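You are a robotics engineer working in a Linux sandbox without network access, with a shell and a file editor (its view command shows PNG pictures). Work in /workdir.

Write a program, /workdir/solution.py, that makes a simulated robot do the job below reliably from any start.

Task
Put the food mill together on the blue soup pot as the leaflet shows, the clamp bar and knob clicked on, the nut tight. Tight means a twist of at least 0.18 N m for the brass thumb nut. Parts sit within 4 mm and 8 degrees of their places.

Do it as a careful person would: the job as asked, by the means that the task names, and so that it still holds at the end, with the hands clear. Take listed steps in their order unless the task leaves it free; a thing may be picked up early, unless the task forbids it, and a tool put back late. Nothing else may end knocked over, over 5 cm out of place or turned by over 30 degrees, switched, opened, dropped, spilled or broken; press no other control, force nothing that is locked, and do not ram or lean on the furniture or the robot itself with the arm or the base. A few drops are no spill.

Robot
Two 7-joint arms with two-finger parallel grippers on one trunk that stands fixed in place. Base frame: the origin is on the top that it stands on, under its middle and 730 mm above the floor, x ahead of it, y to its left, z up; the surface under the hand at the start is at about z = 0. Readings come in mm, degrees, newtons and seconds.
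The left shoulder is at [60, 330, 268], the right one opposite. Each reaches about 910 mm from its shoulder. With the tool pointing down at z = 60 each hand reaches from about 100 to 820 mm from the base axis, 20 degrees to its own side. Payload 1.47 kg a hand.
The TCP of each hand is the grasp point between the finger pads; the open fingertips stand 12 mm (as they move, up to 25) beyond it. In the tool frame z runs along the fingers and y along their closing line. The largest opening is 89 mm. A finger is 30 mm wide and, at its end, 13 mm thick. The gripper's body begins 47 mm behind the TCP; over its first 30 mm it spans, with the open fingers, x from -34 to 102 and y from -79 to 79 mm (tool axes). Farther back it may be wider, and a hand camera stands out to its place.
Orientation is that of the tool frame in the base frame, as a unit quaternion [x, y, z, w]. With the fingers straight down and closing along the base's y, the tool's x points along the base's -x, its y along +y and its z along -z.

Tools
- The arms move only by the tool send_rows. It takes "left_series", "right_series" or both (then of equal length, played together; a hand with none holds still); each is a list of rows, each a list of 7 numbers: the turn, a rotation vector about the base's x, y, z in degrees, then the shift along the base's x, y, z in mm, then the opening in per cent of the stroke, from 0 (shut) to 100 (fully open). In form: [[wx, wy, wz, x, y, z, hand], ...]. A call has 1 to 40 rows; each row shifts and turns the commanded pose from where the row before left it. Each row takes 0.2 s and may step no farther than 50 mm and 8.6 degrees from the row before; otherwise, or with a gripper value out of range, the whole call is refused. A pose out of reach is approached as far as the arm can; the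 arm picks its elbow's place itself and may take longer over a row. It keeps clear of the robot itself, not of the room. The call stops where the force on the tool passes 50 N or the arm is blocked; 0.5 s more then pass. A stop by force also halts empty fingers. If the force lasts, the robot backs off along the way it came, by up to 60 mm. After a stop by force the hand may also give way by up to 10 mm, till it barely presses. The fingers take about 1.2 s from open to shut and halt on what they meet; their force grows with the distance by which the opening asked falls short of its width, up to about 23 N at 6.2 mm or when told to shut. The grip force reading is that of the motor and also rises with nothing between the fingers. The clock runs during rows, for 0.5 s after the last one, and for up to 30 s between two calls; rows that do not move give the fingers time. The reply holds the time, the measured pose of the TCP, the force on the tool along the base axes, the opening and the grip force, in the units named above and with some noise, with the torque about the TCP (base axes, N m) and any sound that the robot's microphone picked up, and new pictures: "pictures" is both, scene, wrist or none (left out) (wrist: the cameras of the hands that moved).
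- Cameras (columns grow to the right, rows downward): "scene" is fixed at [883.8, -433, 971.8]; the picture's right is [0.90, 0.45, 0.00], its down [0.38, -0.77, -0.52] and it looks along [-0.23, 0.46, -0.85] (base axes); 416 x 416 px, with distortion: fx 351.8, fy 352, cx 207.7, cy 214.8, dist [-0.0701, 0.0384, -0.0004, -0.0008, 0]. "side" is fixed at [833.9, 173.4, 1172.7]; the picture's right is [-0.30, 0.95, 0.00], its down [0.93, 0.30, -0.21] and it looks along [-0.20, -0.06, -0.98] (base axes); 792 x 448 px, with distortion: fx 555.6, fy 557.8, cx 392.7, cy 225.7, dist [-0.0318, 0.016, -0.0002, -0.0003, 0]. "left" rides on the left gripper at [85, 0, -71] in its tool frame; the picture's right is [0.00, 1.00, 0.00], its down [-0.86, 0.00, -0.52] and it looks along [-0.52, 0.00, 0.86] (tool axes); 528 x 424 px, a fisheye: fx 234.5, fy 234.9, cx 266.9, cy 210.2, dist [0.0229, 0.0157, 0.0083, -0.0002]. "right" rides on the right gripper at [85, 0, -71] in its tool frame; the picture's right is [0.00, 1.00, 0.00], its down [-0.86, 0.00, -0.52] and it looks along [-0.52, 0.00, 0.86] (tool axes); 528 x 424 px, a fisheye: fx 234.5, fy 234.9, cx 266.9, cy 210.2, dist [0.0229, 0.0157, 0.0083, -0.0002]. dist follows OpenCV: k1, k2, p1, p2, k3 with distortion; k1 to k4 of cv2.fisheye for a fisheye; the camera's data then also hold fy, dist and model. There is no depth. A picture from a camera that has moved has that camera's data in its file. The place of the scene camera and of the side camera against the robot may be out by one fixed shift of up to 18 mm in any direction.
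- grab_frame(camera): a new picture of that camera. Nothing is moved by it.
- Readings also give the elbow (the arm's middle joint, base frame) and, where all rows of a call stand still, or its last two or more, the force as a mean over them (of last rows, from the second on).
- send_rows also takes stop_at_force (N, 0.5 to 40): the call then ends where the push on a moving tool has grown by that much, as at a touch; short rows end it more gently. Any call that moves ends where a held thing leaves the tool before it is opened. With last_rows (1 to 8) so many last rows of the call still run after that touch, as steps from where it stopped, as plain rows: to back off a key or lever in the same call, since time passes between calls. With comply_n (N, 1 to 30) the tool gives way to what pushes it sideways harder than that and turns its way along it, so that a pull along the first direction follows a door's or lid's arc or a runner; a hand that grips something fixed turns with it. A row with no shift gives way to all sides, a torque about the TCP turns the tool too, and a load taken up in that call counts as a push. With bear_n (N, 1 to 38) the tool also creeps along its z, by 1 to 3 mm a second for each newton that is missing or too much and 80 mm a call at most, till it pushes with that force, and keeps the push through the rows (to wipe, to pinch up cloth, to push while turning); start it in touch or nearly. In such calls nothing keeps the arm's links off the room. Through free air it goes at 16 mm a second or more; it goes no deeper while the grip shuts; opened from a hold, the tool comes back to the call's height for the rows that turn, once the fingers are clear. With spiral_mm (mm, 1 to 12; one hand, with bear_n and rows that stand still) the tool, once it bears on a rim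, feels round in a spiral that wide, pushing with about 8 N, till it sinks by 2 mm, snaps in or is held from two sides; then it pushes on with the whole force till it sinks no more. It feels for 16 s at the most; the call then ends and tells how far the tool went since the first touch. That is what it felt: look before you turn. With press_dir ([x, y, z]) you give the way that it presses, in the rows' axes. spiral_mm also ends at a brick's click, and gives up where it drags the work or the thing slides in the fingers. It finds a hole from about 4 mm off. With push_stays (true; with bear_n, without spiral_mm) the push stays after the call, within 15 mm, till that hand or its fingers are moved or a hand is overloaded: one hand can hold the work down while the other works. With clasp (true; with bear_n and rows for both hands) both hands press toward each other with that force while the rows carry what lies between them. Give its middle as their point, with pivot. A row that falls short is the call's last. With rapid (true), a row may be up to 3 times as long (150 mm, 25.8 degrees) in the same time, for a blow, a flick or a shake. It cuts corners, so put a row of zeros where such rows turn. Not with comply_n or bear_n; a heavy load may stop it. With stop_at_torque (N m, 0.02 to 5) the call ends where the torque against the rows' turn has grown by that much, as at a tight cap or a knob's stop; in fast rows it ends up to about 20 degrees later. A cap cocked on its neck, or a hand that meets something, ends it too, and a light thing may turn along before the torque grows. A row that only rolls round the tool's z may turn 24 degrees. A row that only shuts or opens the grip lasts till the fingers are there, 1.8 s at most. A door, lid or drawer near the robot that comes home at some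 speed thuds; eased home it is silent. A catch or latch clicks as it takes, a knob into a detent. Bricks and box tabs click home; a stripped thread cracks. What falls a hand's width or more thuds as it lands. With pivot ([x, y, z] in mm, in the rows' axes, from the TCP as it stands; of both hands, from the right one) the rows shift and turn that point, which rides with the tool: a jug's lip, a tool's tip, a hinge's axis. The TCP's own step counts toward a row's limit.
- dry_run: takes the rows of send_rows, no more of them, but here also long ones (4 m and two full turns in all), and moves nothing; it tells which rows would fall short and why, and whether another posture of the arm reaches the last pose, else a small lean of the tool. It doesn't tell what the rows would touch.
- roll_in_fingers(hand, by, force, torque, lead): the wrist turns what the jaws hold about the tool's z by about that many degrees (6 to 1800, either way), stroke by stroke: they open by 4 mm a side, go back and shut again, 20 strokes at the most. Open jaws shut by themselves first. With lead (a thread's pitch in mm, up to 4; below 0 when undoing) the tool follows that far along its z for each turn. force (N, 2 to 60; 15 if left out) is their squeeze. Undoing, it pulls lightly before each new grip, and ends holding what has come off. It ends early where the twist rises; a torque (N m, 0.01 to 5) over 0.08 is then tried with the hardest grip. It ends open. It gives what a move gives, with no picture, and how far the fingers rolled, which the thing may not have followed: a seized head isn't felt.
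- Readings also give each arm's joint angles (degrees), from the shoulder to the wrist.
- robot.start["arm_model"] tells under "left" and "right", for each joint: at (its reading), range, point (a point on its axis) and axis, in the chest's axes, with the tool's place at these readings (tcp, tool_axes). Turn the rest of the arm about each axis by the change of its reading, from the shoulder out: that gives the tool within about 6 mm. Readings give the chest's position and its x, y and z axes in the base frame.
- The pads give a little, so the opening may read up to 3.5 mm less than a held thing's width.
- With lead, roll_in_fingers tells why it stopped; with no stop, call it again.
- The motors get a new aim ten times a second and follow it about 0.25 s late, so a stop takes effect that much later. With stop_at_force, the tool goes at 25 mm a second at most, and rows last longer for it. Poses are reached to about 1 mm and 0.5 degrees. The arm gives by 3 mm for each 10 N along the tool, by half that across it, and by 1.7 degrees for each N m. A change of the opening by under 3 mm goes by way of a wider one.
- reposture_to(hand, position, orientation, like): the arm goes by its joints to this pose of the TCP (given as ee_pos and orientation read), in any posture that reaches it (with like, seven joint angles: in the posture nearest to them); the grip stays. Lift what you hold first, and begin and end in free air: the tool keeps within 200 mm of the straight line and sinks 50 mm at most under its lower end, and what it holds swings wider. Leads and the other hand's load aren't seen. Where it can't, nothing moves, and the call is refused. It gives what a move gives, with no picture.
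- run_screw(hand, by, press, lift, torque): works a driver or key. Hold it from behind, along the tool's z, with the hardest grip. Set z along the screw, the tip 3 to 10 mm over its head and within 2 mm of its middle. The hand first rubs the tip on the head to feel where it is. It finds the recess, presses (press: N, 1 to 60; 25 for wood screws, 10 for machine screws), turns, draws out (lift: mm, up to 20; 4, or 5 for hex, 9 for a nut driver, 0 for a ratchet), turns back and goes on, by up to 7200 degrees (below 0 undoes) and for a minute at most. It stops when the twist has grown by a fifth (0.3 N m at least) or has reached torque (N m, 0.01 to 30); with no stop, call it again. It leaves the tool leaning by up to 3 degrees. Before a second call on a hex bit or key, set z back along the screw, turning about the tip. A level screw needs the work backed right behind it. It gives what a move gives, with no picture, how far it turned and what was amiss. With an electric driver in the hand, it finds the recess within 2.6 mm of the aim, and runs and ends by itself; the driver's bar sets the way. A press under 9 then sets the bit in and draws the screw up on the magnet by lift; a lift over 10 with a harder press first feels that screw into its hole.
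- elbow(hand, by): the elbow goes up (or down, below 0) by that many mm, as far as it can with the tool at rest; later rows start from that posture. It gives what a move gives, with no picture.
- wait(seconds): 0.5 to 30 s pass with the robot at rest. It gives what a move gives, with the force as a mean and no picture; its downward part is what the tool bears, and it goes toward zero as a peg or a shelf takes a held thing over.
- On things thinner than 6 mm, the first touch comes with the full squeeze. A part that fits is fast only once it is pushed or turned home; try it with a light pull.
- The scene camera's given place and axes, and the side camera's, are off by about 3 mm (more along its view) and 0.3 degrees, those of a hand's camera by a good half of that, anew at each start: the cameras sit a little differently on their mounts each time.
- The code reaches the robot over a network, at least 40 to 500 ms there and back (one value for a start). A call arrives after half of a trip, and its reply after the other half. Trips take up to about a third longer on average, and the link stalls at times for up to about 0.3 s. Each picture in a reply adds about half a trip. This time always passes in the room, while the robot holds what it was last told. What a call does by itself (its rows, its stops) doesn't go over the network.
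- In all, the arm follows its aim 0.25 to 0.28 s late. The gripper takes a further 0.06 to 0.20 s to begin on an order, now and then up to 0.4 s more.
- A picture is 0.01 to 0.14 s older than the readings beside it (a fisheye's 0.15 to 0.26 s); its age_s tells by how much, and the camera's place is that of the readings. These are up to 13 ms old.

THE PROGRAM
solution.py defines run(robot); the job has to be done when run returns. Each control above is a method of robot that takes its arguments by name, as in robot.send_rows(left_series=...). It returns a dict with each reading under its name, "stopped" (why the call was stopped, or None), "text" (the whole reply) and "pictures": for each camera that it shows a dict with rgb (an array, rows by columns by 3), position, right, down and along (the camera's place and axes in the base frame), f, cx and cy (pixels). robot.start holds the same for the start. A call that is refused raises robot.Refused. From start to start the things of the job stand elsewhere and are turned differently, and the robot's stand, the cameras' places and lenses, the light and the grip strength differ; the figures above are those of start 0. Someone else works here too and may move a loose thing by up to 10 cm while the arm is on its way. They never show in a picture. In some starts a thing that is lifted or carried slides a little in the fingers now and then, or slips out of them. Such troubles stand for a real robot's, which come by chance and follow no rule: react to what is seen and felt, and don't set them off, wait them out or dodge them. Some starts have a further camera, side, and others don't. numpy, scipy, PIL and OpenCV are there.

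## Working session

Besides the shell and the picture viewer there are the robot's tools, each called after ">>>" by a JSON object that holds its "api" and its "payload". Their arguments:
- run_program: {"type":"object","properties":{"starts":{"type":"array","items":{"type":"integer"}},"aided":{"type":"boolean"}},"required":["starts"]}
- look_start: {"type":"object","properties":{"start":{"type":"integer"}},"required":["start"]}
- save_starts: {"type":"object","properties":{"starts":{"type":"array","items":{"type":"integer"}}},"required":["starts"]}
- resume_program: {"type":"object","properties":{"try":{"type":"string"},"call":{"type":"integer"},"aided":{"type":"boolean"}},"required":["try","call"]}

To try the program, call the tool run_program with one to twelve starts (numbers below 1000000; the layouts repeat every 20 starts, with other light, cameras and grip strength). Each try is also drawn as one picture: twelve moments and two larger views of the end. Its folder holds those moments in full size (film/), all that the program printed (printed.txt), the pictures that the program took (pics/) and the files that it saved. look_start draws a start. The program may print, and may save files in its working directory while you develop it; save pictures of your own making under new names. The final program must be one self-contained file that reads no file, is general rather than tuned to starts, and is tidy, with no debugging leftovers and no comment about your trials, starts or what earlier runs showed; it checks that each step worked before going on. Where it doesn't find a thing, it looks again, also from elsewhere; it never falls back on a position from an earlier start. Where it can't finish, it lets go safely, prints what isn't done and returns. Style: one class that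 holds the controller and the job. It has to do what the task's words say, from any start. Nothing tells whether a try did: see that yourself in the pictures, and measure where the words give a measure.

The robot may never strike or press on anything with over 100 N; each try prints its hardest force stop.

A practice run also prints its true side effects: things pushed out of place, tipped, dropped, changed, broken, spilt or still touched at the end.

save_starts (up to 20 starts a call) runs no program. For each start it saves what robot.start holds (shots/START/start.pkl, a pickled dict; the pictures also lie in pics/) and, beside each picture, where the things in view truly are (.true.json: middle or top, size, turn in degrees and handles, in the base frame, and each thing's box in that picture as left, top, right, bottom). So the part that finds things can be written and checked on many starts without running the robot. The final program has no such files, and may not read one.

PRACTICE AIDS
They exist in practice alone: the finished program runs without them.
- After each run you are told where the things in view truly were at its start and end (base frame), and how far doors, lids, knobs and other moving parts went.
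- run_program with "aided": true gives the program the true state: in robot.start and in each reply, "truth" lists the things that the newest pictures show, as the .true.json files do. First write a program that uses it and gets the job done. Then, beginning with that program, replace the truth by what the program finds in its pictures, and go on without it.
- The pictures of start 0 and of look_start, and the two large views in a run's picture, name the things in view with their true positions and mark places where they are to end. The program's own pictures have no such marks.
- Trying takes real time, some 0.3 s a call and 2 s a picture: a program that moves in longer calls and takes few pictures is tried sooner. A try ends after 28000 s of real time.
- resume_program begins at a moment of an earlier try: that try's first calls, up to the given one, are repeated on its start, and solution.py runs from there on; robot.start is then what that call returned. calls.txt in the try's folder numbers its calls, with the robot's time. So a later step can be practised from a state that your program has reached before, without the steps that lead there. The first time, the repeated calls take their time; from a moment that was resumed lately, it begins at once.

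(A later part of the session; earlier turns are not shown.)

```bash
cd /workdir && cat src/d_planning.py
```

```text
# ------------------------------------------------------------------------------------- planning

HANDS = {"left": 1, "right": -1}
OTHER = {"left": "right", "right": "left"}
DOWN = turn(Y * 180)
CELL, CORNER, CELLS = 2.0, np.array([-100.0, -900.0]), (520, 940)
PITCHES = (0, 10, -10, 20, -20, 32, -32, 45, -45, 56, -56, 66, -66, 90, -90)
SKIRT = np.vstack([Z * -60, ring(48, -36, 38)[0]])
UPPER_ARM, PADDING = solid(boxes=[box((-14, 14), (5, 70), (-10, 280))], step=50), 62


def hold(width, span, frames, cost=0):
    """Where a part may be gripped: it is width thick over a span of the z axis of each of the frames."""
    return SimpleNamespace(width=width, span=span, frames=frames, cost=cost)


def part(base, seat, gates, *holds):
    """A part sits at seat on its base; on the way down it is lined up at the gates, which are heights above the seat."""
    return SimpleNamespace(base=base, seat=shift(*seat), gates=gates, holds=holds)


RIM = [turn(Z * bearing) @ shift(82, 0, 65) @ turn(Y * 18) @ turn(Z * side)
       for bearing in range(50, 311, 20) for side in (90, -90)]
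PARTS = {
    "hopper": part("pot", (0, 0, 70.3), (45, 23), hold(6, (-28, 4), RIM)),
    "disc": part("hopper", (0, 0, 2.5), (90, 8), hold(11.6, (4, 24), turned(AROUND))),
    "paddle": part("disc", (0, 0, 3.2), (85, 17), hold(12.4, (54, 88), turned(AROUND))),
    "spring": part("paddle", (0, 0, 31), (100, 86, 61, 42), hold(19.6, (1, 29), turned(AROUND))),
    "bar": part("paddle", (0, 0, 54.5), (78, 53, 28, 14), hold(26.6, (10, 30), turned((0, 180))),
                hold(26.6, (17, 30), turned(AROUND), 6)),
    "crank": part("paddle", (0, 0, 88), (45, 29, 16), hold(22, (0, 13.8), turned((0, 180))),
                  hold(7.6, (4, 28), [shift(62) @ frame for frame in turned(AROUND)], 7)),
    "nut": part("paddle", (0, 0, 109), (26, 8), hold(26.6, (0, 15.6), turned(AROUND))),
    "knob": part("crank", (62, 0, 5.3), (46, 29), hold(25.6, (6, 34), turned(AROUND))),
}


def seat_height(name):
    return 0 if name == "pot" else seat_height(PARTS[name].base) + PARTS[name].seat[2, 3]


def squared(name, pose):
    """A part's pose; a round part is turned about its own axis until its y is level."""
    return level(pose[:3, 3], heading(pose[:3, 2])) @ turn(Y * tilt_of(pose)) if name in ROUND else pose


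def cells(points):
    return tuple(np.clip((points[:, :2] - CORNER) / CELL, 0, np.subtract(CELLS, 1)).astype(int).T)


def terrain(things, wall=math.inf):
    """A map of the greatest height of the things at each place, with a wall beyond a given y."""
    heights = np.zeros(CELLS, np.float32)
    for model, pose in things:
        points = carry(pose, model.skin).astype(np.float32)
        np.maximum.at(heights, cells(points), points[:, 2])
    heights[:, CORNER[1] + CELL * np.arange(CELLS[1]) > wall] = 900
    return cv2.dilate(heights, np.ones((3, 3), np.uint8))


def widened(heights, margin):
    size = 2 * round(margin / CELL) + 1
    return cv2.dilate(heights, cv2.getStructuringElement(cv2.MORPH_ELLIPSE, (size, size)))


def headroom(heights, points):
    return float((points[:, 2] - heights[cells(points)]).min())


def grounded(model, pose):
    """The pose, raised where it has the model a little below the top of the counter or of a board."""
    sinks = BOARD[:, 2] - carry(pose, model.skin)[:, 2].min()
    return shift(z=max(0, *sinks * (sinks < 4))) @ pose


@functools.cache
def gripper(narrow, wide):
    """The room that the gripper takes while its opening goes from narrow to wide, with a margin round its body."""
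    fingers = [np.array([np.minimum(a[0], b[0]), np.maximum(a[1], b[1])])
               for a, b in zip(finger_boxes(narrow), finger_boxes(wide))]
    body = [box((-35, 36), (-55, 55), (-80, -45)), box((-41, 41), (-57, 57), (-200, -80)), box((-11, 11), (-89, 89), (-92, -42)),
            box((-62, -35), (-22, 22), (-126, -74)), box((36, 114), (-22, 22), (-130, -58))]
    model = solid(boxes=fingers + body, step=50)
    model.skin = np.vstack([surface(solid(boxes=fingers[:4], step=50), 4), surface(model, 10)])
    return model


def arm_of(start, hand):
    """An arm as it stood at the start. Its ridge is to hold the leaflet's top, which stands close to the shoulders."""
    model, chest = start["arm_model"][hand], np.array(start["chest position"])
    points, tool = chest + model["point"], shift(*chest + model["tcp"])
    tool[:3, :3] = np.transpose(model["tool_axes"])
    return SimpleNamespace(side=HANDS[hand], shoulder=points[0], angles=np.array(model["at"]), points=points,
                           axes=np.array(model["axis"]), tool=tool, ridge=np.zeros((1, 3)))


def bones(elbow, wrist, hinge, tool):
    """Points along the middle of a forearm and its wrist."""
    return np.vstack([between(elbow, wrist, 40), between(wrist - 75 * hinge, wrist + 75 * hinge, 50),
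                      carry(tool, between(Z * -292, Z * -132, 40))])


def underside(points):
    return (points[:, None] + SKIRT).reshape(-1, 3)


def skeleton(arm, angles):
    """The arm at these joint angles; its rates tell how the tool shifts and turns with each joint."""
    pose, points, axes = shift(), [], []
    for angle, point, axis in zip(angles - arm.angles, arm.points, arm.axes):
        points.append(carry(pose, point))
        axes.append(pose[:3, :3] @ axis)
        pose = pose @ shift(*point) @ turn(axis * angle) @ shift(*-point)
    tool, elbow, wrist = pose @ arm.tool, points[3], points[4]
    return SimpleNamespace(tool=tool, bones=bones(elbow, wrist, axes[5], tool),
                           rates=np.hstack([np.radians(np.cross(axes, tool[:3, 3] - points)), 5 * np.array(axes)]).T,
                           splay=abs((elbow - arm.shoulder) @ unit(np.cross(Z, wrist - arm.shoulder))))


def angles_for(arm, angles, tool):
    """The joint angles that bring the tool to a pose close by with the least change, as rows do."""
    for _ in range(2):
        now = skeleton(arm, angles)
        miss = np.r_[(tool - now.tool)[:3, 3], 5 * rotation_of(tool @ inverse(now.tool))]
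        angles = angles + now.rates.T @ np.linalg.solve(now.rates @ now.rates.T + 0.2 * np.eye(6), miss)
    return angles


def crowding(arm, inward, forward):
    """The cost of the upper arm, which bulges towards the other arm, coming near the ridge at these shoulder angles."""
    ridge = carry(turn(Y * -forward) @ turn(Z * arm.side * inward), arm.ridge - arm.shoulder) * (1, -arm.side, 1)
    return max(PADDING - distance(UPPER_ARM, ridge).min(), 0) ** 2 / 12


def elbow_swing(arm, angles, poses, heights, other):
    """The steps in joint angles by which the elbow should swing before the tool goes on from the first of the poses.

    It is to stay up, unless that brings the arm near the ridge, the heights or the other arm's bones.
    """
    def awkwardness(angles):
        now = skeleton(arm, angles)
        return (crowding(arm, *angles[:2]) + max(now.splay - 40, 0) / 40 + max(abs(angles[2]) - 50, 0) / 25
                + max(15 - headroom(heights, underside(now.bones)), 0) / 5 + max(170 - cdist(now.bones, other).min(), 0) / 20
                + max(abs(angles).max() - 168, 0) / 5)

    def cost(angles):
        costs = [awkwardness(angles := angles_for(arm, angles, pose)) for pose in poses]
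        return max(costs) + np.mean(costs)

    least, best, tool = cost(angles) - 1, [], skeleton(arm, angles).tool
    for way in (1, -1):
        steps, drift = [angles], way * np.eye(7)[0]
        while len(steps) < 10 and least > len(steps) / 10:
            idle = np.linalg.svd(skeleton(arm, steps[-1]).rates)[2][-1]
            drift = idle * math.copysign(12, idle @ drift)
            steps.append(angles_for(arm, steps[-1] + drift, tool))
            if awkwardness(steps[-1]) > awkwardness(angles) + 5:
                break
            if (total := cost(steps[-1]) + len(steps) / 10) < least:
                least, best = total, steps[1:]
    return best


def posture(arm, tool):
    """The arm at a tool pose with its elbow up: its stretch, its shoulder's angles, its wrist's twist, bend and roll."""
    along, shoulder = tool[:3, 2], arm.shoulder
    flange = tool[:3, 3] - 246.8 * along
    fore = unit((flange - shoulder) * (1, 1, 0))
    for _ in range(5):
        out = unit(fore - (fore @ along) * along)
        wrist = flange - 76 * out
        stretch = float(np.linalg.norm(wrist - shoulder))
        side = unit(np.array([shoulder[1] - wrist[1], wrist[0] - shoulder[0], 0.0]))
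        rise = math.degrees(math.acos(np.clip((297.7 ** 2 + stretch ** 2 - 351.2 ** 2) / (2 * 297.7 * stretch), -1, 1)))
        elbow = shoulder + 297.7 * carry(turn(side * -rise), unit(wrist - shoulder))
        fore = carry(turn(side * 12.75), unit(wrist - elbow))
    hinge = np.cross(out, along)
    return SimpleNamespace(stretch=stretch, inward=-arm.side * heading(wrist - shoulder),
                           forward=angle_between(wrist - shoulder, Z) - rise - 10.2, twist=angle_between(hinge, side),
                           bend=angle_between(fore, along), roll=heading((out @ tool[:3, 0], hinge @ tool[:3, 0])),
                           bones=bones(elbow, wrist, hinge, tool))


def strain(arm, tool, rise, heights):
    """The cost of a tool pose to an arm; infinite where it can't. With a rise, it must also lift it and draw it back."""
    lean, costs, crowded = angle_between(tool[:3, 2], -Z), [], 0
    for pose in [tool, shift(z=rise) @ tool, tool @ shift(z=-55)][:1 if not rise else 2 if lean < 8 else 3]:
        up = posture(arm, pose)
        if not (230 < up.stretch < 640 and 12 < up.bend < 150 and up.twist < 115 and abs(up.roll) < 160
                and headroom(heights, underside(up.bones)) > 5):
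            return math.inf
        if crowding(arm, up.inward, up.forward) > crowded:
            crowded = max(crowded, min(crowding(arm, up.inward + swing, up.forward + swing ** 2 / 100) + swing / 15
                                       for swing in (0, 15, 30)))
        costs.append(max(up.stretch - 590, 0) / 20 + max(abs(up.roll) - 110, 0) / 30 + max(30 - up.bend, 0) / 10)
    return lean / 25 + min(crowded, 10 + crowded / 3) + sum(costs) / len(costs)


@functools.cache
def pad_offsets(width, low, high, pitch):
    """The ways to lay the pads over a part's span at this pitch, as (cost, tool's pose in the frame), best first."""
    tip = fingertip(width)
    axis = between(Z * low, Z * high, 0.25)
    options = []
    for slide, depth in itertools.product((0, 5, -5, 10, -10), np.arange((high - low) / 2 + 1.5, -8, -1.5)):
        pose = shift(z=(low + high) / 2) @ turn(Y * pitch) @ DOWN @ shift(slide, 0, depth - tip)
        x, _, z = carry(inverse(pose), axis).T
        contact = 0.25 * np.sum((abs(x) < 14) & (z < tip - 0.5) & (z > tip - 40))
        if contact >= 7:
            options.append((100 / contact + abs(slide) * 0.15 + abs(pitch) / 12 + depth / 50, pose))
    return sorted(options, key=lambda option: option[0])


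def plan_move(name, pose, goals, rise, arms, heights, failed):
    """The cheapest grasp that takes a part from its pose to one of the goals, given as (cost, pose).

    arms maps each hand to its arm and its tool's present pose; grasps like the failed ones cost more.
    The cost is infinite where there is none.
    """
    skin = thinned(MODELS[name].skin, 400)
    sites = [(spec, frame) for spec in PARTS[name].holds for frame in spec.frames]
    best, known = SimpleNamespace(cost=math.inf), {}

    def effort(hand, tool, lift):
        key = hand, lift, (np.rint(tool[:3] * (30, 30, 30, 0.2)) + 0.0).tobytes()
        if key not in known:
            known[key] = strain(arms[hand][0], tool, lift, heights)
        return known[key]

    def clear(tool, width, play):
        return headroom(heights, carry(tool, gripper(width + 4, width + play).skin)) > 1.2

    for pitch, (spec, frame), hand in itertools.product(PITCHES, sites, arms):
        offsets = pad_offsets(spec.width, *spec.span, pitch)
        usual = frame @ offsets[0][1]
        tool = pose @ usual
        if spec.cost + offsets[0][0] >= best.cost or tool[2, 2] > -0.35 or abs(tool[2, 1]) > 0.6:
            continue
        start = spec.cost + effort(hand, tool, 60) + 2 * abs(tool[2, 1]) + apart(tool, arms[hand][1]) / 600
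        start += askew(tool, arms[hand][1]) / 180 + sum(20 for other in failed if apart(tool, other) < 30 and askew(tool, other) < 40)
        if start + offsets[0][0] >= best.cost:
            continue
        ends = [(cost + effort(hand, goal @ usual, rise) + abs(wrap(yaw_of(goal) - yaw_of(pose))) / 360, goal)
                for cost, goal in goals]
        ends = sorted((end for end in ends if end[0] < math.inf), key=lambda end: end[0])
        for (grip_cost, offset), (play, play_cost) in itertools.product(offsets, ((16, 0), (9, 1.5))) if ends else ():
            grip, cost = frame @ offset, start + grip_cost + play_cost
            if cost + ends[0][0] >= best.cost or not clear(pose @ grip, spec.width, play):
                continue
            if distance(gripper(spec.width + play, spec.width + play), carry(inverse(grip), skin)).min() < 0.3:
                continue
            for end_cost, goal in ends:
                if cost + end_cost < best.cost and clear(goal @ grip, spec.width, 12):
                    best = SimpleNamespace(cost=cost + end_cost, name=name, pose=pose, hand=hand, grip=grip, goal=goal,
                                           width=spec.width, gap=spec.width + play)
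    return best


def plan_push(hopper, step, arms, heights):
    """The best grasp of the hopper's rim to push it along by a step, as nearly from behind as can be."""
    best = SimpleNamespace(cost=math.inf)
    for hand, frame, pitch in itertools.product(HANDS, RIM, PITCHES[:5]):
        grasp = hopper @ frame @ pad_offsets(6, -28, 4, pitch)[0][1]
        cost = angle_between((hopper - hopper @ frame)[:3, 3] * (1, 1, 0), step) / 5
        cost += strain(arms[hand], grasp, 60, heights) + strain(arms[hand], shift(*step) @ grasp, 60, heights)
        if cost < best.cost and headroom(heights, carry(grasp, gripper(10, 22).skin)) > 3:
            best = SimpleNamespace(cost=cost, hand=hand, grasp=grasp)
    return best


def plan_tightening(crank, arms, heights, wide, failed=()):
    """The best way for one hand to turn the nut while the other, lying nearly level, holds the crank's pin."""
    best = SimpleNamespace(cost=math.inf)
    for turner, holder in itertools.permutations(HANDS):
        over = carry(crank, (0, 0, 45))
        twist = level(over, heading(over - arms[turner].shoulder) + 180) @ DOWN
        rolling, turning = strain(arms[turner], twist, 25, heights), posture(arms[turner], twist).bones
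        for bearing, lean in itertools.product((0, 15, -15, 30, -30), (75, 82)):
            hold = (level(carry(crank, (62, 0, 26)), yaw_of(crank) + bearing) @ turn(Y * lean) @ turn(Z * 180) @ DOWN
                    @ shift(z=-14))
            cost = rolling + abs(bearing) / 15 + (lean - 75) / 10
            cost += sum(40 - askew(hold, plan.hold) for plan in failed if plan.holder == holder and askew(hold, plan.hold) < 40)
            for pose in (hold, hold @ shift(z=-60)):
                holding = posture(arms[holder], pose).bones
                cost += (strain(arms[holder], pose, 0, heights) + max(60 - headroom(wide, underside(holding)), 0) / 15
                         + max(230 - cdist(holding, turning).min(), 0) / 12)
            if cost < best.cost and headroom(heights, carry(hold, gripper(36, 36).skin)) > 3:
                best = SimpleNamespace(cost=cost, turner=turner, twist=twist, holder=holder, hold=hold)
    return best


def attitude(tool):
    """A tool's lean from straight down, as a rotation vector, and its yaw."""
    return rotation_of(swing(-Z, tool[:3, 2])), yaw_of(tool @ DOWN)


def lifted(arm, tool, points, heights):
    """The tool pose, lifted until the arm and these points of the tool are over the heights."""
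    return shift(z=max(-headroom(heights, np.vstack([carry(tool, points), underside(posture(arm, tool).bones)])), 0)) @ tool


def route(arm, start, roll, goal, points, heights, step):
    """Poses from start, where the wrist stands at roll, to goal, lifted to keep the points and the arm over the heights."""
    (lean, yaw), (goal_lean, goal_yaw) = attitude(start), attitude(goal)
    expected = posture(arm, goal).roll - roll + heading(goal[:3, 3] - arm.shoulder) - heading(start[:3, 3] - arm.shoulder)
    spin = expected + wrap(goal_yaw - yaw - expected)
    count = math.ceil(max(apart(start, goal) / step, math.hypot(spin, np.linalg.norm(goal_lean - lean)) * 4 / step, 1))
    poses = [placed(turn(lean + (goal_lean - lean) * share) @ turn(Z * (yaw + spin * share)) @ DOWN,
                    start[:3, 3] + (goal - start)[:3, 3] * share) for share in np.linspace(0, 1, count + 1)]
    needed = np.array([lifted(arm, pose, points, heights)[2, 3] for pose in poses])
    index = np.arange(count + 1)
    for i, pose in enumerate(poses):
        pose[2, 3] = min(max(pose[2, 3], (needed - 0.8 * step * np.maximum(abs(index - i) - 1, 0)).max()), 420)
        pose[:2, 3] += unit((arm.shoulder - pose[:3, 3])[:2]) * max(posture(arm, pose).stretch - 636, 0)
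    return poses + [goal]


def rows_through(poses, step):
    """The turns and shifts, none longer than step, that lead from the first of the poses through the others."""
    rows = []
    for last, pose in itertools.pairwise(poses):
        change = np.r_[rotation_of(pose @ inverse(last)), (pose - last)[:3, 3]]
        count = math.ceil(max(askew(pose, last) / min(8.4, step / 3), apart(pose, last) / step, 1))
        rows += [(change / count).tolist()] * count
    return rows


def likeliest_offset(misses, closing):
    """Where a hole most likely lies from where it was seen, given the level offsets at which it was missed.

    The fingers centre their load, so the doubt is least along their closing line.
    """
    grid = np.stack(np.meshgrid(*[np.arange(-4, 4.1, 0.25)] * 2), axis=-1)
    chance = np.exp(-0.5 * ((grid ** 2).sum(axis=2) + (grid @ closing[:2]) ** 2) / 1.5 ** 2)
    for miss in misses:
        chance *= 1 - 0.9 * np.exp(-(((grid - miss) ** 2).sum(axis=2) / 0.9 ** 2) ** 2)
    return grid.reshape(-1, 2)[cv2.GaussianBlur(chance, (0, 0), 2.5).argmax()]
```

```bash
cd /workdir && cat src/c_vision.py; cat dev.py; cat debug.py
```

```text
# --------------------------------------------------------------------------------------- vision

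CHANNELS = np.array([[1 / 3, 1 / 3, 1 / 3], [1.2, -1.2, 0], [0.8, 0.8, -1.6]], np.float32)
SPAN = 280


def slopes_of(rgb):
    """The gradients of brightness and colour along columns and rows, as shares of the brightness."""
    smooth = cv2.GaussianBlur(rgb, (0, 0), 0.6) @ CHANNELS.T
    scale = 1 / (cv2.GaussianBlur(smooth[..., 0], (0, 0), 2.0) + 40)[..., None]
    return [cv2.Scharr(smooth, cv2.CV_32F, *order) * scale / 32 for order in ((1, 0), (0, 1))]


def chroma_of(rgb):
    logs = np.log(cv2.GaussianBlur(rgb, (0, 0), 0.8) + 6)
    return logs[..., :2] - logs[..., 1:]


def make_view(picture, tool, mount, gap=None):
    """A hand camera's picture with its pose, its gradients, and the posed solids that cover part of it."""
    rgb, camera = picture["rgb"].astype(np.float32), tool @ mount
    covers = [] if gap is None else [(solid(boxes=finger_boxes(gap, 1), step=50), tool)]
    return SimpleNamespace(rgb=rgb, slopes=slopes_of(rgb), tool=tool, camera=camera, eye=camera[:3, 3], covers=covers,
                           k=picture["dist"], focal=np.array([picture["f"], picture["fy"]]),
                           centre=np.array([picture["cx"], picture["cy"]]) - 0.5, overhead=None)


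def find_mount(pictures):
    """How a hand's camera sits on its tool, from pictures of the open fingers."""
    views = [make_view(picture, shift(), MOUNT) for picture in pictures]
    offset, _ = fit_edges(finger_outline(), shift(), views, (3, 3, 3, 0.1, 0.1, 0.15), (10, 4, 2, 2))
    return inverse(offset) @ MOUNT


def counter_chroma(views):
    """The counter's colour as the camera of these views renders it."""
    grid = np.stack(np.meshgrid(np.arange(280, 660, 8.0), np.arange(-450, 450, 8.0), 0), axis=-1).reshape(-1, 3)
    seen = np.vstack([sample(chroma_of(view.rgb), project(view, grid))[in_sight(view, grid)] for view in views])
    chroma = np.median(seen[seen.sum(axis=1) < np.percentile(seen.sum(axis=1), 20) + 0.2], axis=0)
    for _ in range(8):
        chroma = np.average(seen, axis=0, weights=np.exp(-((seen - chroma) ** 2).sum(axis=1) / 0.04 ** 2) + 1e-12)
    return chroma


def add_colours(view, counter):
    """Give a view its maps of red, brass, grey, wood and fine texture."""
    warm, yellow = np.moveaxis(chroma_of(view.rgb) - counter.astype(np.float32), -1, 0)
    red = np.clip((warm - 0.45) / 0.3, 0, 1)
    brass = np.clip((yellow - 1.2 * warm - 0.2) / 0.25, 0, 1)
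    grey = np.clip((-yellow - 0.015) / 0.05, 0, 1) * (1 - red)
    wood = np.clip((warm + yellow - 0.15) / 0.15, 0, 1) * (1 - red) * (1 - brass)
    gx, gy = (slope[..., 0] for slope in view.slopes)
    xx, xy, yy = (cv2.GaussianBlur(product, (0, 0), 2.5) for product in (gx * gx, gx * gy, gy * gy))
    weaker = np.sqrt(np.maximum(xx + yy - np.hypot(xx - yy, 2 * xy), 0) / 2)
    busy = np.clip((weaker - 0.01) / 0.025, 0, 1) * (1 - red) * (1 - brass) * (1 - wood)
    view.colours = np.dstack([red, brass, grey, wood, busy])
    return view


def project(view, points):
    """The pixels of points in a fisheye view."""
    p = (points - view.eye) @ view.camera[:3, :3]
    radius = np.hypot(p[..., 0], p[..., 1]) + 1e-9
    angle = np.arctan2(radius, p[..., 2])
    square, k = angle * angle, view.k
    bent = angle * (1 + square * (k[0] + square * (k[1] + square * (k[2] + square * k[3]))))
    return p[..., :2] * (bent / radius)[..., None] * view.focal + view.centre


def sample(image, pixels):
    """The image's values at an array of pixels with two or three dimensions."""
    flat = pixels.reshape(len(pixels), -1, 2).astype(np.float32)
    values = cv2.remap(image, flat, None, cv2.INTER_LINEAR)
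    return values.reshape(pixels.shape[:-1] + image.shape[2:])


def in_sight(view, points, others=()):
    """Which of the points lie in the picture, hidden by neither the view's covers nor the others."""
    pixels = project(view, points)
    seen = (np.linalg.norm(pixels - view.centre, axis=1) < 258) & (pixels[:, 1] > 4) & (pixels[:, 1] < 335)
    rays = unit(points - view.eye)
    for model, pose in [*view.covers, *others]:
        towards = carry(pose, model.middle) - view.eye
        near = seen & (towards @ towards - (rays @ towards) ** 2 < model.radius ** 2 + 4)
        if near.any():
            back = inverse(pose)
            seen[near] = ~hidden(model, carry(back, points[near]), carry(back, view.eye))
    return seen


def edge_evidence(model, pose, view, reach, others, pivot):
    """For each visible edge point: how it moves with a shift and a turn, and the edges found across it."""
    points, tangents = visible_edges(model, carry(inverse(pose), view.eye))
    points, tangents = carry(pose, points), tangents @ pose[:3, :3].T
    seen = in_sight(view, points, others)
    if not seen.any():
        return None
    points, tangents = points[seen], tangents[seen]
    offsets = np.arange(-2 * reach - 1, 2 * reach + 1.5) / 2
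    pixels = project(view, points)
    by_axis = (project(view, points[:, None] + 0.1 * np.eye(3)) - pixels[:, None]) * 10
    along = np.einsum("na,nap->np", tangents, by_axis)
    share = np.minimum(np.linalg.norm(along, axis=1) * model.step / 2, 1)
    across = unit(along) @ np.array([[0.0, 1.0], [-1.0, 0.0]])
    motion = np.einsum("nap,np->na", by_axis, across)
    jacobian = np.c_[motion, np.cross(points - pivot, motion) * np.pi / 180]
    probes = pixels[:, None] + offsets[:, None] * across[:, None]
    gx, gy = (sample(slope, probes) for slope in view.slopes)
    square = ((gx * across[:, :1, None] + gy * across[:, 1:, None]) ** 2).sum(axis=2)
    strength = np.sqrt(square) * (square / ((gx * gx + gy * gy).sum(axis=2) + 1e-12)) ** 2
    left, here, right = np.sqrt(square[:, :-2]), np.sqrt(square[:, 1:-1]), np.sqrt(square[:, 2:])
    peak = (here > left) & (here >= right)
    places = offsets[1:-1] + peak * 0.25 * (right - left) / np.maximum(2 * here - left - right, 1e-9)
    strength = strength[:, 1:-1] ** 1.5
    return jacobian, places, peak * strength / (strength + 0.025 ** 1.5), share


def fit_together(things, views, spread, reaches=(8, 4, 2), others=(), frame=None):
    """Move posed models as one body onto the views' edges.

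    spread: how far they may be off along and about the frame's axes (the base's, at the first thing's middle).
    Gives the motion and the share of their edges that the pictures bear out.
    """
    frame = shift(*carry(things[0][1], things[0][0].middle)) if frame is None else frame
    axes = np.kron(np.eye(2), frame[:3, :3])
    prior = axes @ np.diag(1 / np.square(spread)) @ axes.T
    motion, total, score = np.eye(4), np.zeros(6), 0.0
    for reach in reaches:
        pivot = carry(motion, frame[:3, 3])
        moved = [(model, motion @ pose) for model, pose in things]
        found = [edge_evidence(*thing, view, reach, [*others, *moved[:i], *moved[i + 1:]], pivot)
                 for i, thing in enumerate(moved) for view in views]
        if not any(found):
            return motion, 0.0
        jacobian, places, strength, share = (np.concatenate(item) for item in zip(*filter(None, found)))
        change = np.zeros(6)
        for width in np.geomspace(reach / 2, max(reach / 5, 0.6), 8):
            belief = strength * np.exp(-0.5 * ((places - (jacobian @ change)[:, None]) / width) ** 2)
            mass = belief.sum(axis=1) + 1e-9
            weighted = jacobian.T * (share * mass / (mass + 0.25)) / (6 * width ** 2 + 2)
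            change = np.linalg.solve(weighted @ jacobian + prior,
                                     weighted @ ((belief * places).sum(axis=1) / mass) - prior @ total)
        near = strength * np.exp(-0.5 * ((places - (jacobian @ change)[:, None]) / 0.8) ** 2)
        score = float(near.max(axis=1) @ share / (share.sum() + 5))
        motion = shift(*(pivot + change[:3])) @ turn(change[3:]) @ shift(*-pivot) @ motion
        total += change
    return motion, score


def fit_edges(model, pose, views, spread, reaches=(8, 4, 2), others=(), frame=None):
    motion, score = fit_together([(model, pose)], views, spread, reaches, others, frame)
    return motion @ pose, score


def thinned(points, most):
    return points[np.linspace(0, len(points) - 1, min(most, len(points))).astype(int)]


def colour_share(model, pose, views, others=()):
    """How much of the model's patch shows its colour."""
    if model.colour is None:
        return 1.0
    patch = carry(pose, thinned(model.patch, 200))
    values = np.concatenate([sample(view.colours, project(view, patch))[in_sight(view, patch, others), model.colour - RED]
                             for view in views])
    return float(values.sum() / (len(values) + 10))


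def overhead(view):
    """A view's edges in six directions and its colours, as a camera that looks straight down would see them."""
    if view.overhead is None:
        offsets = np.arange(-SPAN, SPAN + 1) / view.focal[0]
        rays = np.stack(np.meshgrid(offsets, offsets, -1.0, indexing="ij"), axis=-1)[:, :, 0]
        pixels = project(view, view.eye + rays)
        gy, gx = slopes_of(sample(view.rgb, pixels))
        xx, xy, yy = ((a * b).sum(axis=2) for a, b in ((gx, gx), (gx, gy), (gy, gy)))
        edges = []
        for angle in np.radians(range(0, 180, 30)):
            square = np.maximum(xx * math.sin(angle) ** 2 - xy * math.sin(2 * angle) + yy * math.cos(angle) ** 2, 0)
            strength = square * (square / (xx + yy + 1e-12)) ** 6
            edges.append(strength / (strength + 0.02 ** 2))
        maps = np.dstack([*edges, sample(view.colours, pixels)])
        view.overhead = (maps * 255).astype(np.uint8), rays[::5, ::5]
    return view.overhead


def layer_maker(views, xs, ys, floor, others, free):
    """Gives a function from a height to the views' mean overhead maps on the free part of a level grid that high."""
    mask = free(np.stack(np.meshgrid(xs, ys, 0, indexing="ij"), axis=-1).reshape(-1, 3)).reshape(len(xs), len(ys))
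    sources = []
    for view in views:
        maps, rays = overhead(view)
        drop = view.eye[2] - floor
        seen = in_sight(view, view.eye + rays.reshape(-1, 3) * drop, others).reshape(rays.shape[:2])
        weight = cv2.resize((seen / (rays * rays).sum(axis=2) ** 2).astype(np.float32), maps.shape[:2]) / drop
        size = int((xs[1] - xs[0]) * view.focal[0] / drop) + 1 | 1
        edges = cv2.dilate(maps[..., :RED].copy(), np.ones((size, size), np.uint8))
        sources.append((view, weight, np.moveaxis(np.dstack([edges, maps[..., RED:]]), -1, 0)))

    @functools.cache
    def layer(z):
        total, mass = np.zeros((BUSY + 1, len(xs), len(ys)), np.float32), np.full((len(xs), len(ys)), 2e-4, np.float32)
        for view, weight, maps in sources:
            scale = view.focal[0] / max(view.eye[2] - z, 1)
            rows, columns = (np.rint((axis - at) * scale + SPAN).astype(int) for axis, at in zip((xs, ys), view.eye))
            i, j = (slice(*np.searchsorted(index, (0, 2 * SPAN))) for index in (rows, columns))
            part = weight[rows[i]][:, columns[j]]
            total[:, i, j] += maps[:, rows[i]][:, :, columns[j]] * part
            mass[i, j] += part
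        return (total * mask / mass).astype(np.uint8)
    return layer


def marks(model, rest):
    """A model lying on z = 0 about the z axis: its pose, and its edges and colour as rows of x, y, z, channel."""
    skin = carry(rest, model.skin)
    pose = shift(*-carry(rest, model.middle)[:2], -skin[:, 2].min()) @ rest
    points, tangents = visible_edges(model, carry(inverse(pose), (1, 1, 400)))
    tangents = tangents @ pose[:3, :3].T
    edges = np.c_[carry(pose, points), np.rint(np.arctan2(tangents[:, 1], tangents[:, 0]) * 6 / np.pi) % 6]
    groups = [thinned(edges[(np.abs(tangents[:, 2]) < 0.9) & (edges[:, 2] < 110)], 50)]
    if model.colour is not None:
        groups.append(np.insert(carry(pose, thinned(model.patch, 24)), 3, model.colour, axis=1))
    return pose, groups


def guesses(model, views, window, floor, others, count, free=lambda points: np.ones(len(points), bool)):
    """The poses, with their middles in a window ((x, x), (y, y)), that match the views best at a rough look."""
    cell, rim = max(3.0, model.step), int(model.radius / max(3.0, model.step)) + 2
    xs, ys = (np.arange(low - rim * cell, high + rim * cell, cell) for low, high in window)
    layer = layer_maker(views, xs, ys, floor, others, free)
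    rows, columns, found = len(xs) - 2 * rim, len(ys) - 2 * rim, []
    for rest in model.rests:
        pose, groups = marks(model, rest)
        score = np.ones((rows, columns), np.float32)
        for group in groups:
            total = np.zeros((rows, columns), np.uint16)
            for i, j, z, channel in np.rint(group / (cell, cell, 4, 1)).astype(int) + (rim, rim, 0, 0):
                total += layer(floor + 4 * z)[channel, i:i + rows, j:j + columns]
            score *= total / np.float32(255 * len(group)) + np.float32(0.1)
        for _ in range(3):
            i, j = np.unravel_index(score.argmax(), score.shape)
            found.append((score[i, j], shift(xs[i + rim], ys[j + rim], floor) @ pose))
            score[max(i - 8, 0):i + 9, max(j - 8, 0):j + 9] = 0
    chosen = []
    for _, pose in sorted(found, key=lambda item: -item[0]):
        close = [other for other in chosen if np.linalg.norm(carry(pose - other, model.middle)) < 40]
        if len(close) < count / 2 and len(chosen) < count and all(misfit(model, pose, other) > 1 for other in close):
            chosen.append(pose)
    return chosen


def misfit(model, a, b):
    """How far two poses of a model differ, in steps that an edge fit can bridge."""
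    return max(np.linalg.norm(carry(a - b, model.middle)) / 8, askew(a, b) / 20)


def best_views(model, pose, views, others, count=3):
    """The views that show most of a model, and largest."""
    skin = carry(pose, thinned(model.skin, 60))
    worth = [in_sight(view, skin, others).mean() ** 2 / np.linalg.norm(skin[0] - view.eye) for view in views]
    return [views[i] for i in np.argsort(worth)[::-1][:count] if worth[i] > 0.15 * max(worth)]


def refine(model, poses, views, spread, others=(), plausible=lambda pose: True):
    """Fit each of the poses; gives the best plausible one and its score."""
    best = None, 0.0
    for pose in poses:
        useful = best_views(model, pose, views, others, 3 if model.radius < 150 else 8)
        if useful:
            pose, score = fit_edges(model, pose, useful, spread, (6, 4, 2, 2), others)
            share = colour_share(model, pose, useful, others)
            score *= min(1, 0.15 + share * (2.5 if model.colour == GREY else 1.4))
            best = (pose, score) if score > best[1] and plausible(pose) else best
    return best
import glob,pickle,json,sys,time
import numpy as np
np.set_printoptions(precision=2,suppress=True,linewidth=170)
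for _f in sorted(glob.glob('/workdir/src/*.py')): exec(compile(open(_f).read(),_f,'exec'))
def L(run,n): return pickle.load(open(f'/workdir/runs/{run}/{n}.pkl','rb'))
def campose(p):
    T=np.eye(4); M=np.array([p['right'],p['down'],p['along']]).T; u,_,vt=np.linalg.svd(M); T[:3,:3]=u@vt; T[:3,3]=p['position']; return T
def sheet(ims,cols,out='/workdir/v/a.png'):
    ims=[np.clip(i,0,255).astype(np.uint8) for i in ims]
    ims=[np.repeat(i[...,None],3,2) if i.ndim==2 else i for i in ims]
    while len(ims)%cols: ims.append(np.zeros_like(ims[0]))
    cv2.imwrite(out,np.vstack([np.hstack(ims[i:i+cols]) for i in range(0,len(ims),cols)])[...,::-1])
def overlay(view,items,n=400,others=(),pad=8,label=None,dots=True):
    px=[]
    for m,pose in items:
        p,_=visible_edges(m,carry(inverse(pose),view.camera[:3,3])); p=carry(pose,p)
        px.append(project(view,p[in_sight(view,p,others)]))
    allp=px[0] if len(px[0]) else project(view,carry(items[0][1],items[0][0].skin))
    lo,hi=allp.min(0),allp.max(0); c=(lo+hi)/2; h=(hi-lo).max()/2+pad; s=n/(2*h)
    M=np.array([[s,0,-(c[0]-h)*s],[0,s,-(c[1]-h)*s]])
    im=np.clip(cv2.warpAffine(view.rgb,M,(n,n),flags=cv2.INTER_CUBIC),0,255).astype(np.uint8)
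    for q,col in zip(px,[(0,255,0),(0,255,255),(255,0,255)]*5):
        for u in (q-(c-h))*s if dots else []: cv2.circle(im,(int(u[0]*16),int(u[1]*16)),14,col,-1,cv2.LINE_AA,4)
    if label: cv2.putText(im,label,(4,16),0,0.5,(255,255,0),1)
    return im
def desc(T): return f"{T[:3,3]} yaw {yaw_of(T):.1f} tilt {tilt_of(T):.1f}"
def nominal():
    M=np.eye(4); a=math.radians(31.125)
    M[:3,:3]=np.array([[0,1,0],[-math.cos(a),0,-math.sin(a)],[-math.sin(a),0,math.cos(a)]]).T; M[:3,3]=[85.15,0,-70.25]; return M
def pert(M,x): return placed(turn(x[3:6])@M,M[:3,3]+x[:3])
def joint(views,setup,x,sig,reaches=(8,4,2,2)):
    """setup(x)-> list of (model,pose,view index,camera pose). generic GN"""
    x=np.array(x,float); x0=x.copy(); prior=np.diag(1/np.square(sig))
    for reach in reaches:
        base=setup(x); alt=[setup(x+0.01*e) for e in np.eye(len(x))]; F=[]
        for k,(m,T,i,C) in enumerate(base):
            views[i].camera=C; e=edge_evidence(m,T,views[i],reach,())
            if not e: continue
            rel=inverse(C)@T@shift(*m.middle); D=[]
            for a in alt:
                d=inverse(rel)@inverse(a[k][3])@a[k][1]@shift(*m.middle); D.append(np.r_[d[:3,3],rotation_of(d)]/0.01)
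            F.append((e[0]@np.array(D).T,*e[1:]))
        J,pl,st,sh=(np.concatenate(i) for i in zip(*F)); ch=np.zeros(len(x))
        for w in np.geomspace(reach/2,max(reach/5,.6),8):
            be=st*np.exp(-.5*((pl-(J@ch)[:,None])/w)**2); ma=be.sum(1)+1e-9
            W=J.T*(sh*ma/(ma+.25))/(6*w*w+2); ch=np.linalg.solve(W@J+prior,W@((be*pl).sum(1)/ma)-prior@(x-x0))
        x+=ch
    sc=(st*np.exp(-.5*((pl-(J@ch)[:,None])/.8)**2)).max(1)@sh/sh.sum()
    return x,sc,np.sqrt(np.diag(np.linalg.inv(W@J+prior)))
def hough(views,T,rr,zz,res=0.25,arc=(0,360),per=False):
    rs=np.arange(*rr,res); zs=np.arange(*zz,res)[::-1]; ang=np.radians(np.linspace(*arc,72,endpoint=False)); out=[]
    R_,Z_=np.meshgrid(rs,zs)
    for v in views:
        acc=np.zeros(R_.shape)
        for a in ang:
            P=np.stack([R_*np.cos(a),R_*np.sin(a),Z_],-1); u=project(v,carry(T,P)); t=unit(project(v,carry(T,P+.1*np.array([-np.sin(a),np.cos(a),0])))-u)
            gx,gy=(sample(s,u) for s in v.slopes); g=np.linalg.norm(-gx*t[...,1:]+gy*t[...,:1],axis=-1); gt=np.linalg.norm(gx*t[...,:1]+gy*t[...,1:],axis=-1)
            acc+=np.clip(np.minimum(g,.12)-gt,0,None)
        out.append(acc/len(ang))
    im=np.mean(out,0); return im,rs,zs
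def showh(im,rs,zs,s=8,step=5):
    k=s*(rs[1]-rs[0]); o=cv2.applyColorMap(np.clip(cv2.resize(im,None,fx=k,fy=k,interpolation=cv2.INTER_CUBIC)/im.max()*255,0,255).astype(np.uint8),cv2.COLORMAP_INFERNO)[...,::-1].copy()
    for r in range(int(np.ceil(rs[0]/step))*step,int(rs[-1])+1,step): cv2.putText(o,str(r),(int((r-rs[0])*s),10),0,.35,(0,255,0)); o[::3,int((r-rs[0])*s)]=90
    for z in range(int(np.ceil(zs[-1]/step))*step,int(zs[0])+1,step): cv2.putText(o,str(z),(0,int((zs[0]-z)*s)),0,.35,(0,255,0)); o[int((zs[0]-z)*s),::3]=90
    return o
def peaks(im,rs,zs,n=8):
    m=(im==cv2.dilate(im,np.ones((7,7)))); i,j=np.nonzero(m); o=np.argsort(-im[i,j])[:n]
    return [(round(rs[j[k]],2),round(zs[i[k]],2),round(im[i[k],j[k]],3)) for k in o]
from scipy.spatial import cKDTree
def alledges(m,eye): return np.vstack([m.points]+[lathe_edges(b,eye,m.step)[0] for b in m.lathes])
def joint(views,setup,x,sig,reaches=(8,4,2,2),others=()):
    x=np.array(x,float); x0=x.copy(); prior=np.diag(1/np.square(sig))
    for reach in reaches:
        base=setup(x); alt=[setup(x+0.05*e) for e in np.eye(len(x))]; F=[]
        for k,(m,T,i,C) in enumerate(base):
            v=views[i]; v.camera=C; e=edge_evidence(m,T,v,reach,others)
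            if not e: continue
            eye=carry(inverse(T),C[:3,3]); P,_=visible_edges(m,eye); P=P[in_sight(v,carry(T,P),others)]
            rel=inverse(C)@T; D=[]
            for a in alt:
                m2=a[k][0]; Q=P
                if m2 is not m:
                    A=alledges(m2,eye); Q=A[cKDTree(A).query(P)[1]]
                    Q=np.where(np.linalg.norm(Q-P,axis=1,keepdims=True)>0.3,P,Q)
                D.append(((carry(inverse(rel)@inverse(a[k][3])@a[k][1],Q)-P)*e[0][:,:3]).sum(1)/0.05)
            F.append((np.array(D).T,*e[1:]))
        J,pl,st,sh=(np.concatenate(i) for i in zip(*F)); ch=np.zeros(len(x))
        for w in np.geomspace(reach/2,max(reach/5,.6),8):
            be=st*np.exp(-.5*((pl-(J@ch)[:,None])/w)**2); ma=be.sum(1)+1e-9
            W=J.T*(sh*ma/(ma+.25))/(6*w*w+2); ch=np.linalg.solve(W@J+prior,W@((be*pl).sum(1)/ma)-prior@(x-x0))
        x+=ch
    sc=(st*np.exp(-.5*((pl-(J@ch)[:,None])/.8)**2)).max(1)@sh/sh.sum()
    return x,sc,np.sqrt(np.diag(np.linalg.inv(W@J+prior)))
import functools
def cached(f):
    g=functools.lru_cache(None)(lambda t:f(*t)); return lambda x:g(tuple(np.round(x,5)))
class Fake:
    Refused=KeyError
    def __init__(s,n): s.start=pickle.load(open(f'/workdir/shots/{n%20}/start.pkl','rb'))
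def survey(s):
    P=pickle.load(open(glob.glob(f'/workdir/runs/01[01]_start{s}/survey.pkl')[0],'rb'))
    if s in(2,18): P=P[:6]
    J=FoodMillJob(Fake(s)); shots=[(p['hand'],p,p['tool'],p['gap']) for p in P]; J.calibrate(shots); V=[J.view_of(*x) for x in shots]
    T={}
    for p in P:
        for t in p['truth']: T[{'arm':'crank'}.get(t['name'].split()[-1],t['name'].split()[-1])+(('L' if t['centre'][1]>100 else 'R') if 'board' in t['name'] else '')]=t
    return J,V,T
def logviews(run,pred):
    D=L(run,'log'); out=[]
    for l in D['looks']:
        if pred(l):
            p=dict(l['pic'],rgb=cv2.imdecode(l['png'],1)); v=add_colours(make_view(p,l['tool'],D['mounts'][l['hand']],l['gap']),D['chromas'][l['hand']]); v.l=l; out.append(v)
    return D,out
def restore(run,call):
    D=L(run,'log'); l=[x for x in D['looks'] if x['call']<=call][-1]
    J=FoodMillJob(Fake(int(run.split('start')[1]))); J.counter=D['counter']; J.mounts=D['mounts']; J.chromas=D['chromas']
    J.fixtures=[(MODELS[n],p) for n,p in zip(('leaflet','board','board','fittings'),D['fixtures'])]
    J.poses=dict(l['poses']); J.built=list(l['built']); J.l=l; J.D=D; tools=dict(l['tools']); J.tool=lambda h:tools[h]; J.tools=tools; J.aims=dict(tools)
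    return J
def setup(J):
    J.wall=J.counter[1,3]+585; lf=carry(J.fixtures[0][1],MODELS['leaflet'].points)
    for a in J.arms.values(): a.ridge=lf[lf[:,2]>190]
_restore=restore
def restore(run,call):
    J=_restore(run,call); setup(J); return J


import pickle, time, traceback, builtins
np.set_printoptions(precision=1, suppress=True, linewidth=200)
LOG = SimpleNamespace(calls=0, looks=[], truth={}, job=None, f=open('trace.txt', 'w'), wall=999, j1=999, elbows=0, notes=[], leaf=None)
def desc(T): return f"{T[:3,3]} y{yaw_of(T):.1f} t{tilt_of(T):.1f}"
def say(*a): builtins.print(f"{LOG.job.reading['time_s']:.0f}s #{LOG.calls}", *a, file=LOG.f, flush=True)
def print(*a):
    say('>>', *a)
    if 'is on' not in a[0]: builtins.print(*a)
def versus(name, pose):
    t = LOG.truth.get(name)
    if not t or pose is None: return ''
    return f"[err {carry(pose, MODELS[name].middle) - t['centre']} y{t['yaw']:.0f} t{t['tilt']}]"
def wrapm(name, after):
    f = getattr(FoodMillJob, name)
    def g(self, *a, **k):
        LOG.job = self
        r = f(self, *a, **k); after(self, r, *a, **k); return r
    setattr(FoodMillJob, name, g)
def _note(s, r, reply):
    LOG.calls += 1
    for t in reply.get('truth') or []:
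        key = {'arm': 'crank'}.get(t['name'].split()[-1], t['name'].split()[-1]); old = LOG.truth.get(key); LOG.truth[key] = t
        if old and key not in ('board', 'shaker') and not (s.load and s.load.name == key) and key not in s.built[1:] and np.abs(np.subtract(old['centre'], t['centre'])).max() > 4 and key != getattr(LOG, 'last', 0):
            say('   MOVED', key, old['centre'], t['centre'], t['tilt'])
    if s.load: LOG.last = s.load.name
    if s.counter is not None: LOG.wall = min(LOG.wall, s.counter[1, 3] + 603 - reply['left_elbow'][1])
    LOG.j1 = min(LOG.j1, reply['left_joint angles'][0])
    for l in reply['text'].split('\n'):
        if 'so far' in l and l not in LOG.notes: LOG.notes.append(l); say('   !!', l[:200], np.round(s.joints('left')), np.round(s.joints('right')))
        if not l.startswith(("time_s", "left_", "right_", "chest")) and not l.endswith("as far as the arm can: row 1") and not l.startswith(("fingers rolled", "strokes", "stopped: the twist")) and 'allow a turn' not in l and 'so far' not in l and 'as much as was asked' not in l: say('   !', l[:230])
wrapm('note', _note)
def _shots(s, r, hands):
    for hand, p, tool, gap in r:
        LOG.looks.append(dict(call=LOG.calls, hand=hand, png=cv2.imencode('.png', p['rgb'])[1], pic={k: v for k, v in p.items() if k != 'rgb'}, tool=tool, gap=gap,
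                              poses=dict(s.poses), built=list(s.built), load=s.load and dict(vars(s.load)), truth=dict(LOG.truth), ruled=list(s.false_sightings),
                              tools={h: s.tool(h) for h in HANDS}))
wrapm('shots', _shots)
wrapm('search', lambda s, r, name, views, around=None, floor=4: say('search', name, f'{r[1]:.2f}', floor > 50 and floor or '', r[0] is not None and desc(r[0]), versus(name, r[0])) if around is not None or s.built else None)
wrapm('approach', lambda s, p, name: say('APPROACH', name, p and f"{p.hand} final={p.final} cost {p.cost:.1f} w{p.width} gap {p.gap} grip {p.grip[:3,3]} pitch {angle_between(p.grip[:3,2],-Z):.0f} goalyaw {yaw_of(p.goal):.0f} j {np.round(s.reading[p.hand+'_joint angles']).astype(int)}"))
wrapm('pick_up', lambda s, r, p: say('pick_up', r, 'gap', s.gap(p.hand)))
_mg = FoodMillJob.measure_grip
def mg(s, view):
    g = s.load.grip; r = _mg(s, view); d = inverse(s.load.grip) @ g
    say('  grip', r, 'moved(tool)', (inverse(s.load.grip) - inverse(g))[:3, 3], rotation_of(d), LOG.scores, 'gap', s.gap(s.load.hand), versus(s.load.name, s.held_pose())); return r
FoodMillJob.measure_grip = mg
_fe, _ft = fit_edges, fit_together
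def fit_together(things, *a, **k):
    r = _ft(things, *a, **k); LOG.score = r[1]; LOG.scores = getattr(LOG, 'scores', [])[-3:] + [round(r[1], 2)]; return r
_tr = FoodMillJob.track
def tr(s, views):
    p = s.poses['pot']; r = _tr(s, views)
    say('  track', r, LOG.scores[-1:], (s.poses['pot'] - p)[:3, 3], versus('pot', s.poses['pot'])); return r
FoodMillJob.track = tr
wrapm('measure', lambda s, r, name, views: say('  measure', name, r, LOG.scores[-3:] if name in ('paddle', 'crank') else LOG.scores[-1:], desc(s.poses[name]), versus(name, s.poses[name])))
_mv = FoodMillJob.move
def mv(s, hand, pose, step=20, **k):
    r = _mv(s, hand, pose, step, **k)
    if 'stop_at_force' in k and (not r or apart(s.tool(hand), pose) > 2.5):
        say('    guarded', r, 'left', (s.tool(hand) - pose)[:3, 3], 'F', s.reading[hand + '_wrist_force'], s.load and 'part ' + desc(s.held_pose()))
    return r
FoodMillJob.move = mv
wrapm('lower', lambda s, r, stations: say('lower', r, desc(s.held_pose()), 'aim', desc(stations[-1])))
wrapm('sits_right', lambda s, r, name, views: say('SITS', name, r, LOG.scores[-2:], desc(s.poses[name]), 'off', (inverse(s.seat(name, 0)) @ s.poses[name])[:3, 3], versus(name, s.poses[name])))
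wrapm('survey', lambda s, r, *a: say('survey', a))
wrapm('set_down', lambda s, r, *a: say('set down'))
wrapm('hold_crank', lambda s, r, p: say('HOLD', r, p.holder, f'{p.cost:.1f}', 'gap', s.gap(p.holder), np.round(s.joints(p.holder))))
wrapm('turn_nut', lambda s, r, hand, grasp, by: say('turn_nut', by, r, 'holder F', s.reading[s.crank_holder + '_wrist_force']))
_run = run
def run(robot):
    try:
        _run(robot)
    except Exception:
        builtins.print(traceback.format_exc()[-500:]); say(traceback.format_exc())
    j = LOG.job
    say('END', j.built, f'cpu {time.process_time():.0f} elbow-wall {LOG.wall:.0f} j1 {LOG.j1} steps {LOG.elbows}')
    pickle.dump(dict(looks=LOG.looks, mounts=j.mounts, chromas=j.chromas, counter=j.counter, fixtures=[p for _, p in j.fixtures], poses=j.poses), open('log.pkl', 'wb'))
def _insp(s, r):
    t = LOG.truth
    say('INSPECT', -s.off_centre('hopper')[:2], -s.off_centre('crank')[:2], f'{r:.1f}', *(['true', np.subtract(t['pot']['centre'], t['disc']['centre'])[:2] if 'disc' in t else '', 'nut', np.subtract(t['pot']['centre'], t['nut']['centre'])[:2], [t[k]['yaw'] for k in ('hopper', 'paddle', 'crank')]] if t else []))
wrapm('inspect', _insp)

_se = FoodMillJob.steer_elbow
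def se(s, hand, poses):
    c, j = LOG.calls, s.joints(hand); _se(s, hand, poses)
    if LOG.calls > c: LOG.elbows += LOG.calls - c; say('    steer', hand, LOG.calls - c, np.round(j), '->', np.round(s.joints(hand)))
FoodMillJob.steer_elbow = se
wrapm('shut_in', lambda s, r, name: r and say('SHUT IN', name))
wrapm('slide_mill', lambda s, r, step: say('SLID', step, desc(s.poses['hopper']), desc(s.poses['pot']), versus('pot', s.poses['pot']), LOG.truth.get('pot', {}).get('centre'), LOG.truth.get('hopper', {}).get('yaw')))
wrapm('measure_blade', lambda s, r, views: say('  blade', f"{yaw_of(s.poses['paddle']):.1f}", versus('paddle', s.poses['paddle'])))

def rel():
    t = LOG.truth
    if not t: return ''
    return f"p{t['paddle']['yaw']:.0f} c-p{wrap(t['crank']['yaw']-t['paddle']['yaw']):+.0f} n-p{wrap(t['nut']['yaw']-t['paddle']['yaw']):+.0f} nz{t['nut']['centre'][2]} cz{t['crank']['centre'][2]} ct{t['crank']['tilt']} pt{t['paddle']['tilt']} h{t['hopper']['yaw']}"
_tn = FoodMillJob.turn_nut
def tn(s, hand, grasp, by):
    say('NUT before', rel()); return _tn(s, hand, grasp, by)
FoodMillJob.turn_nut = tn
wrapm('screw_down', lambda s, r, plan: say('NUT done', r, rel()))
wrapm('true_up', lambda s, r: say('NUT end', rel()))
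```

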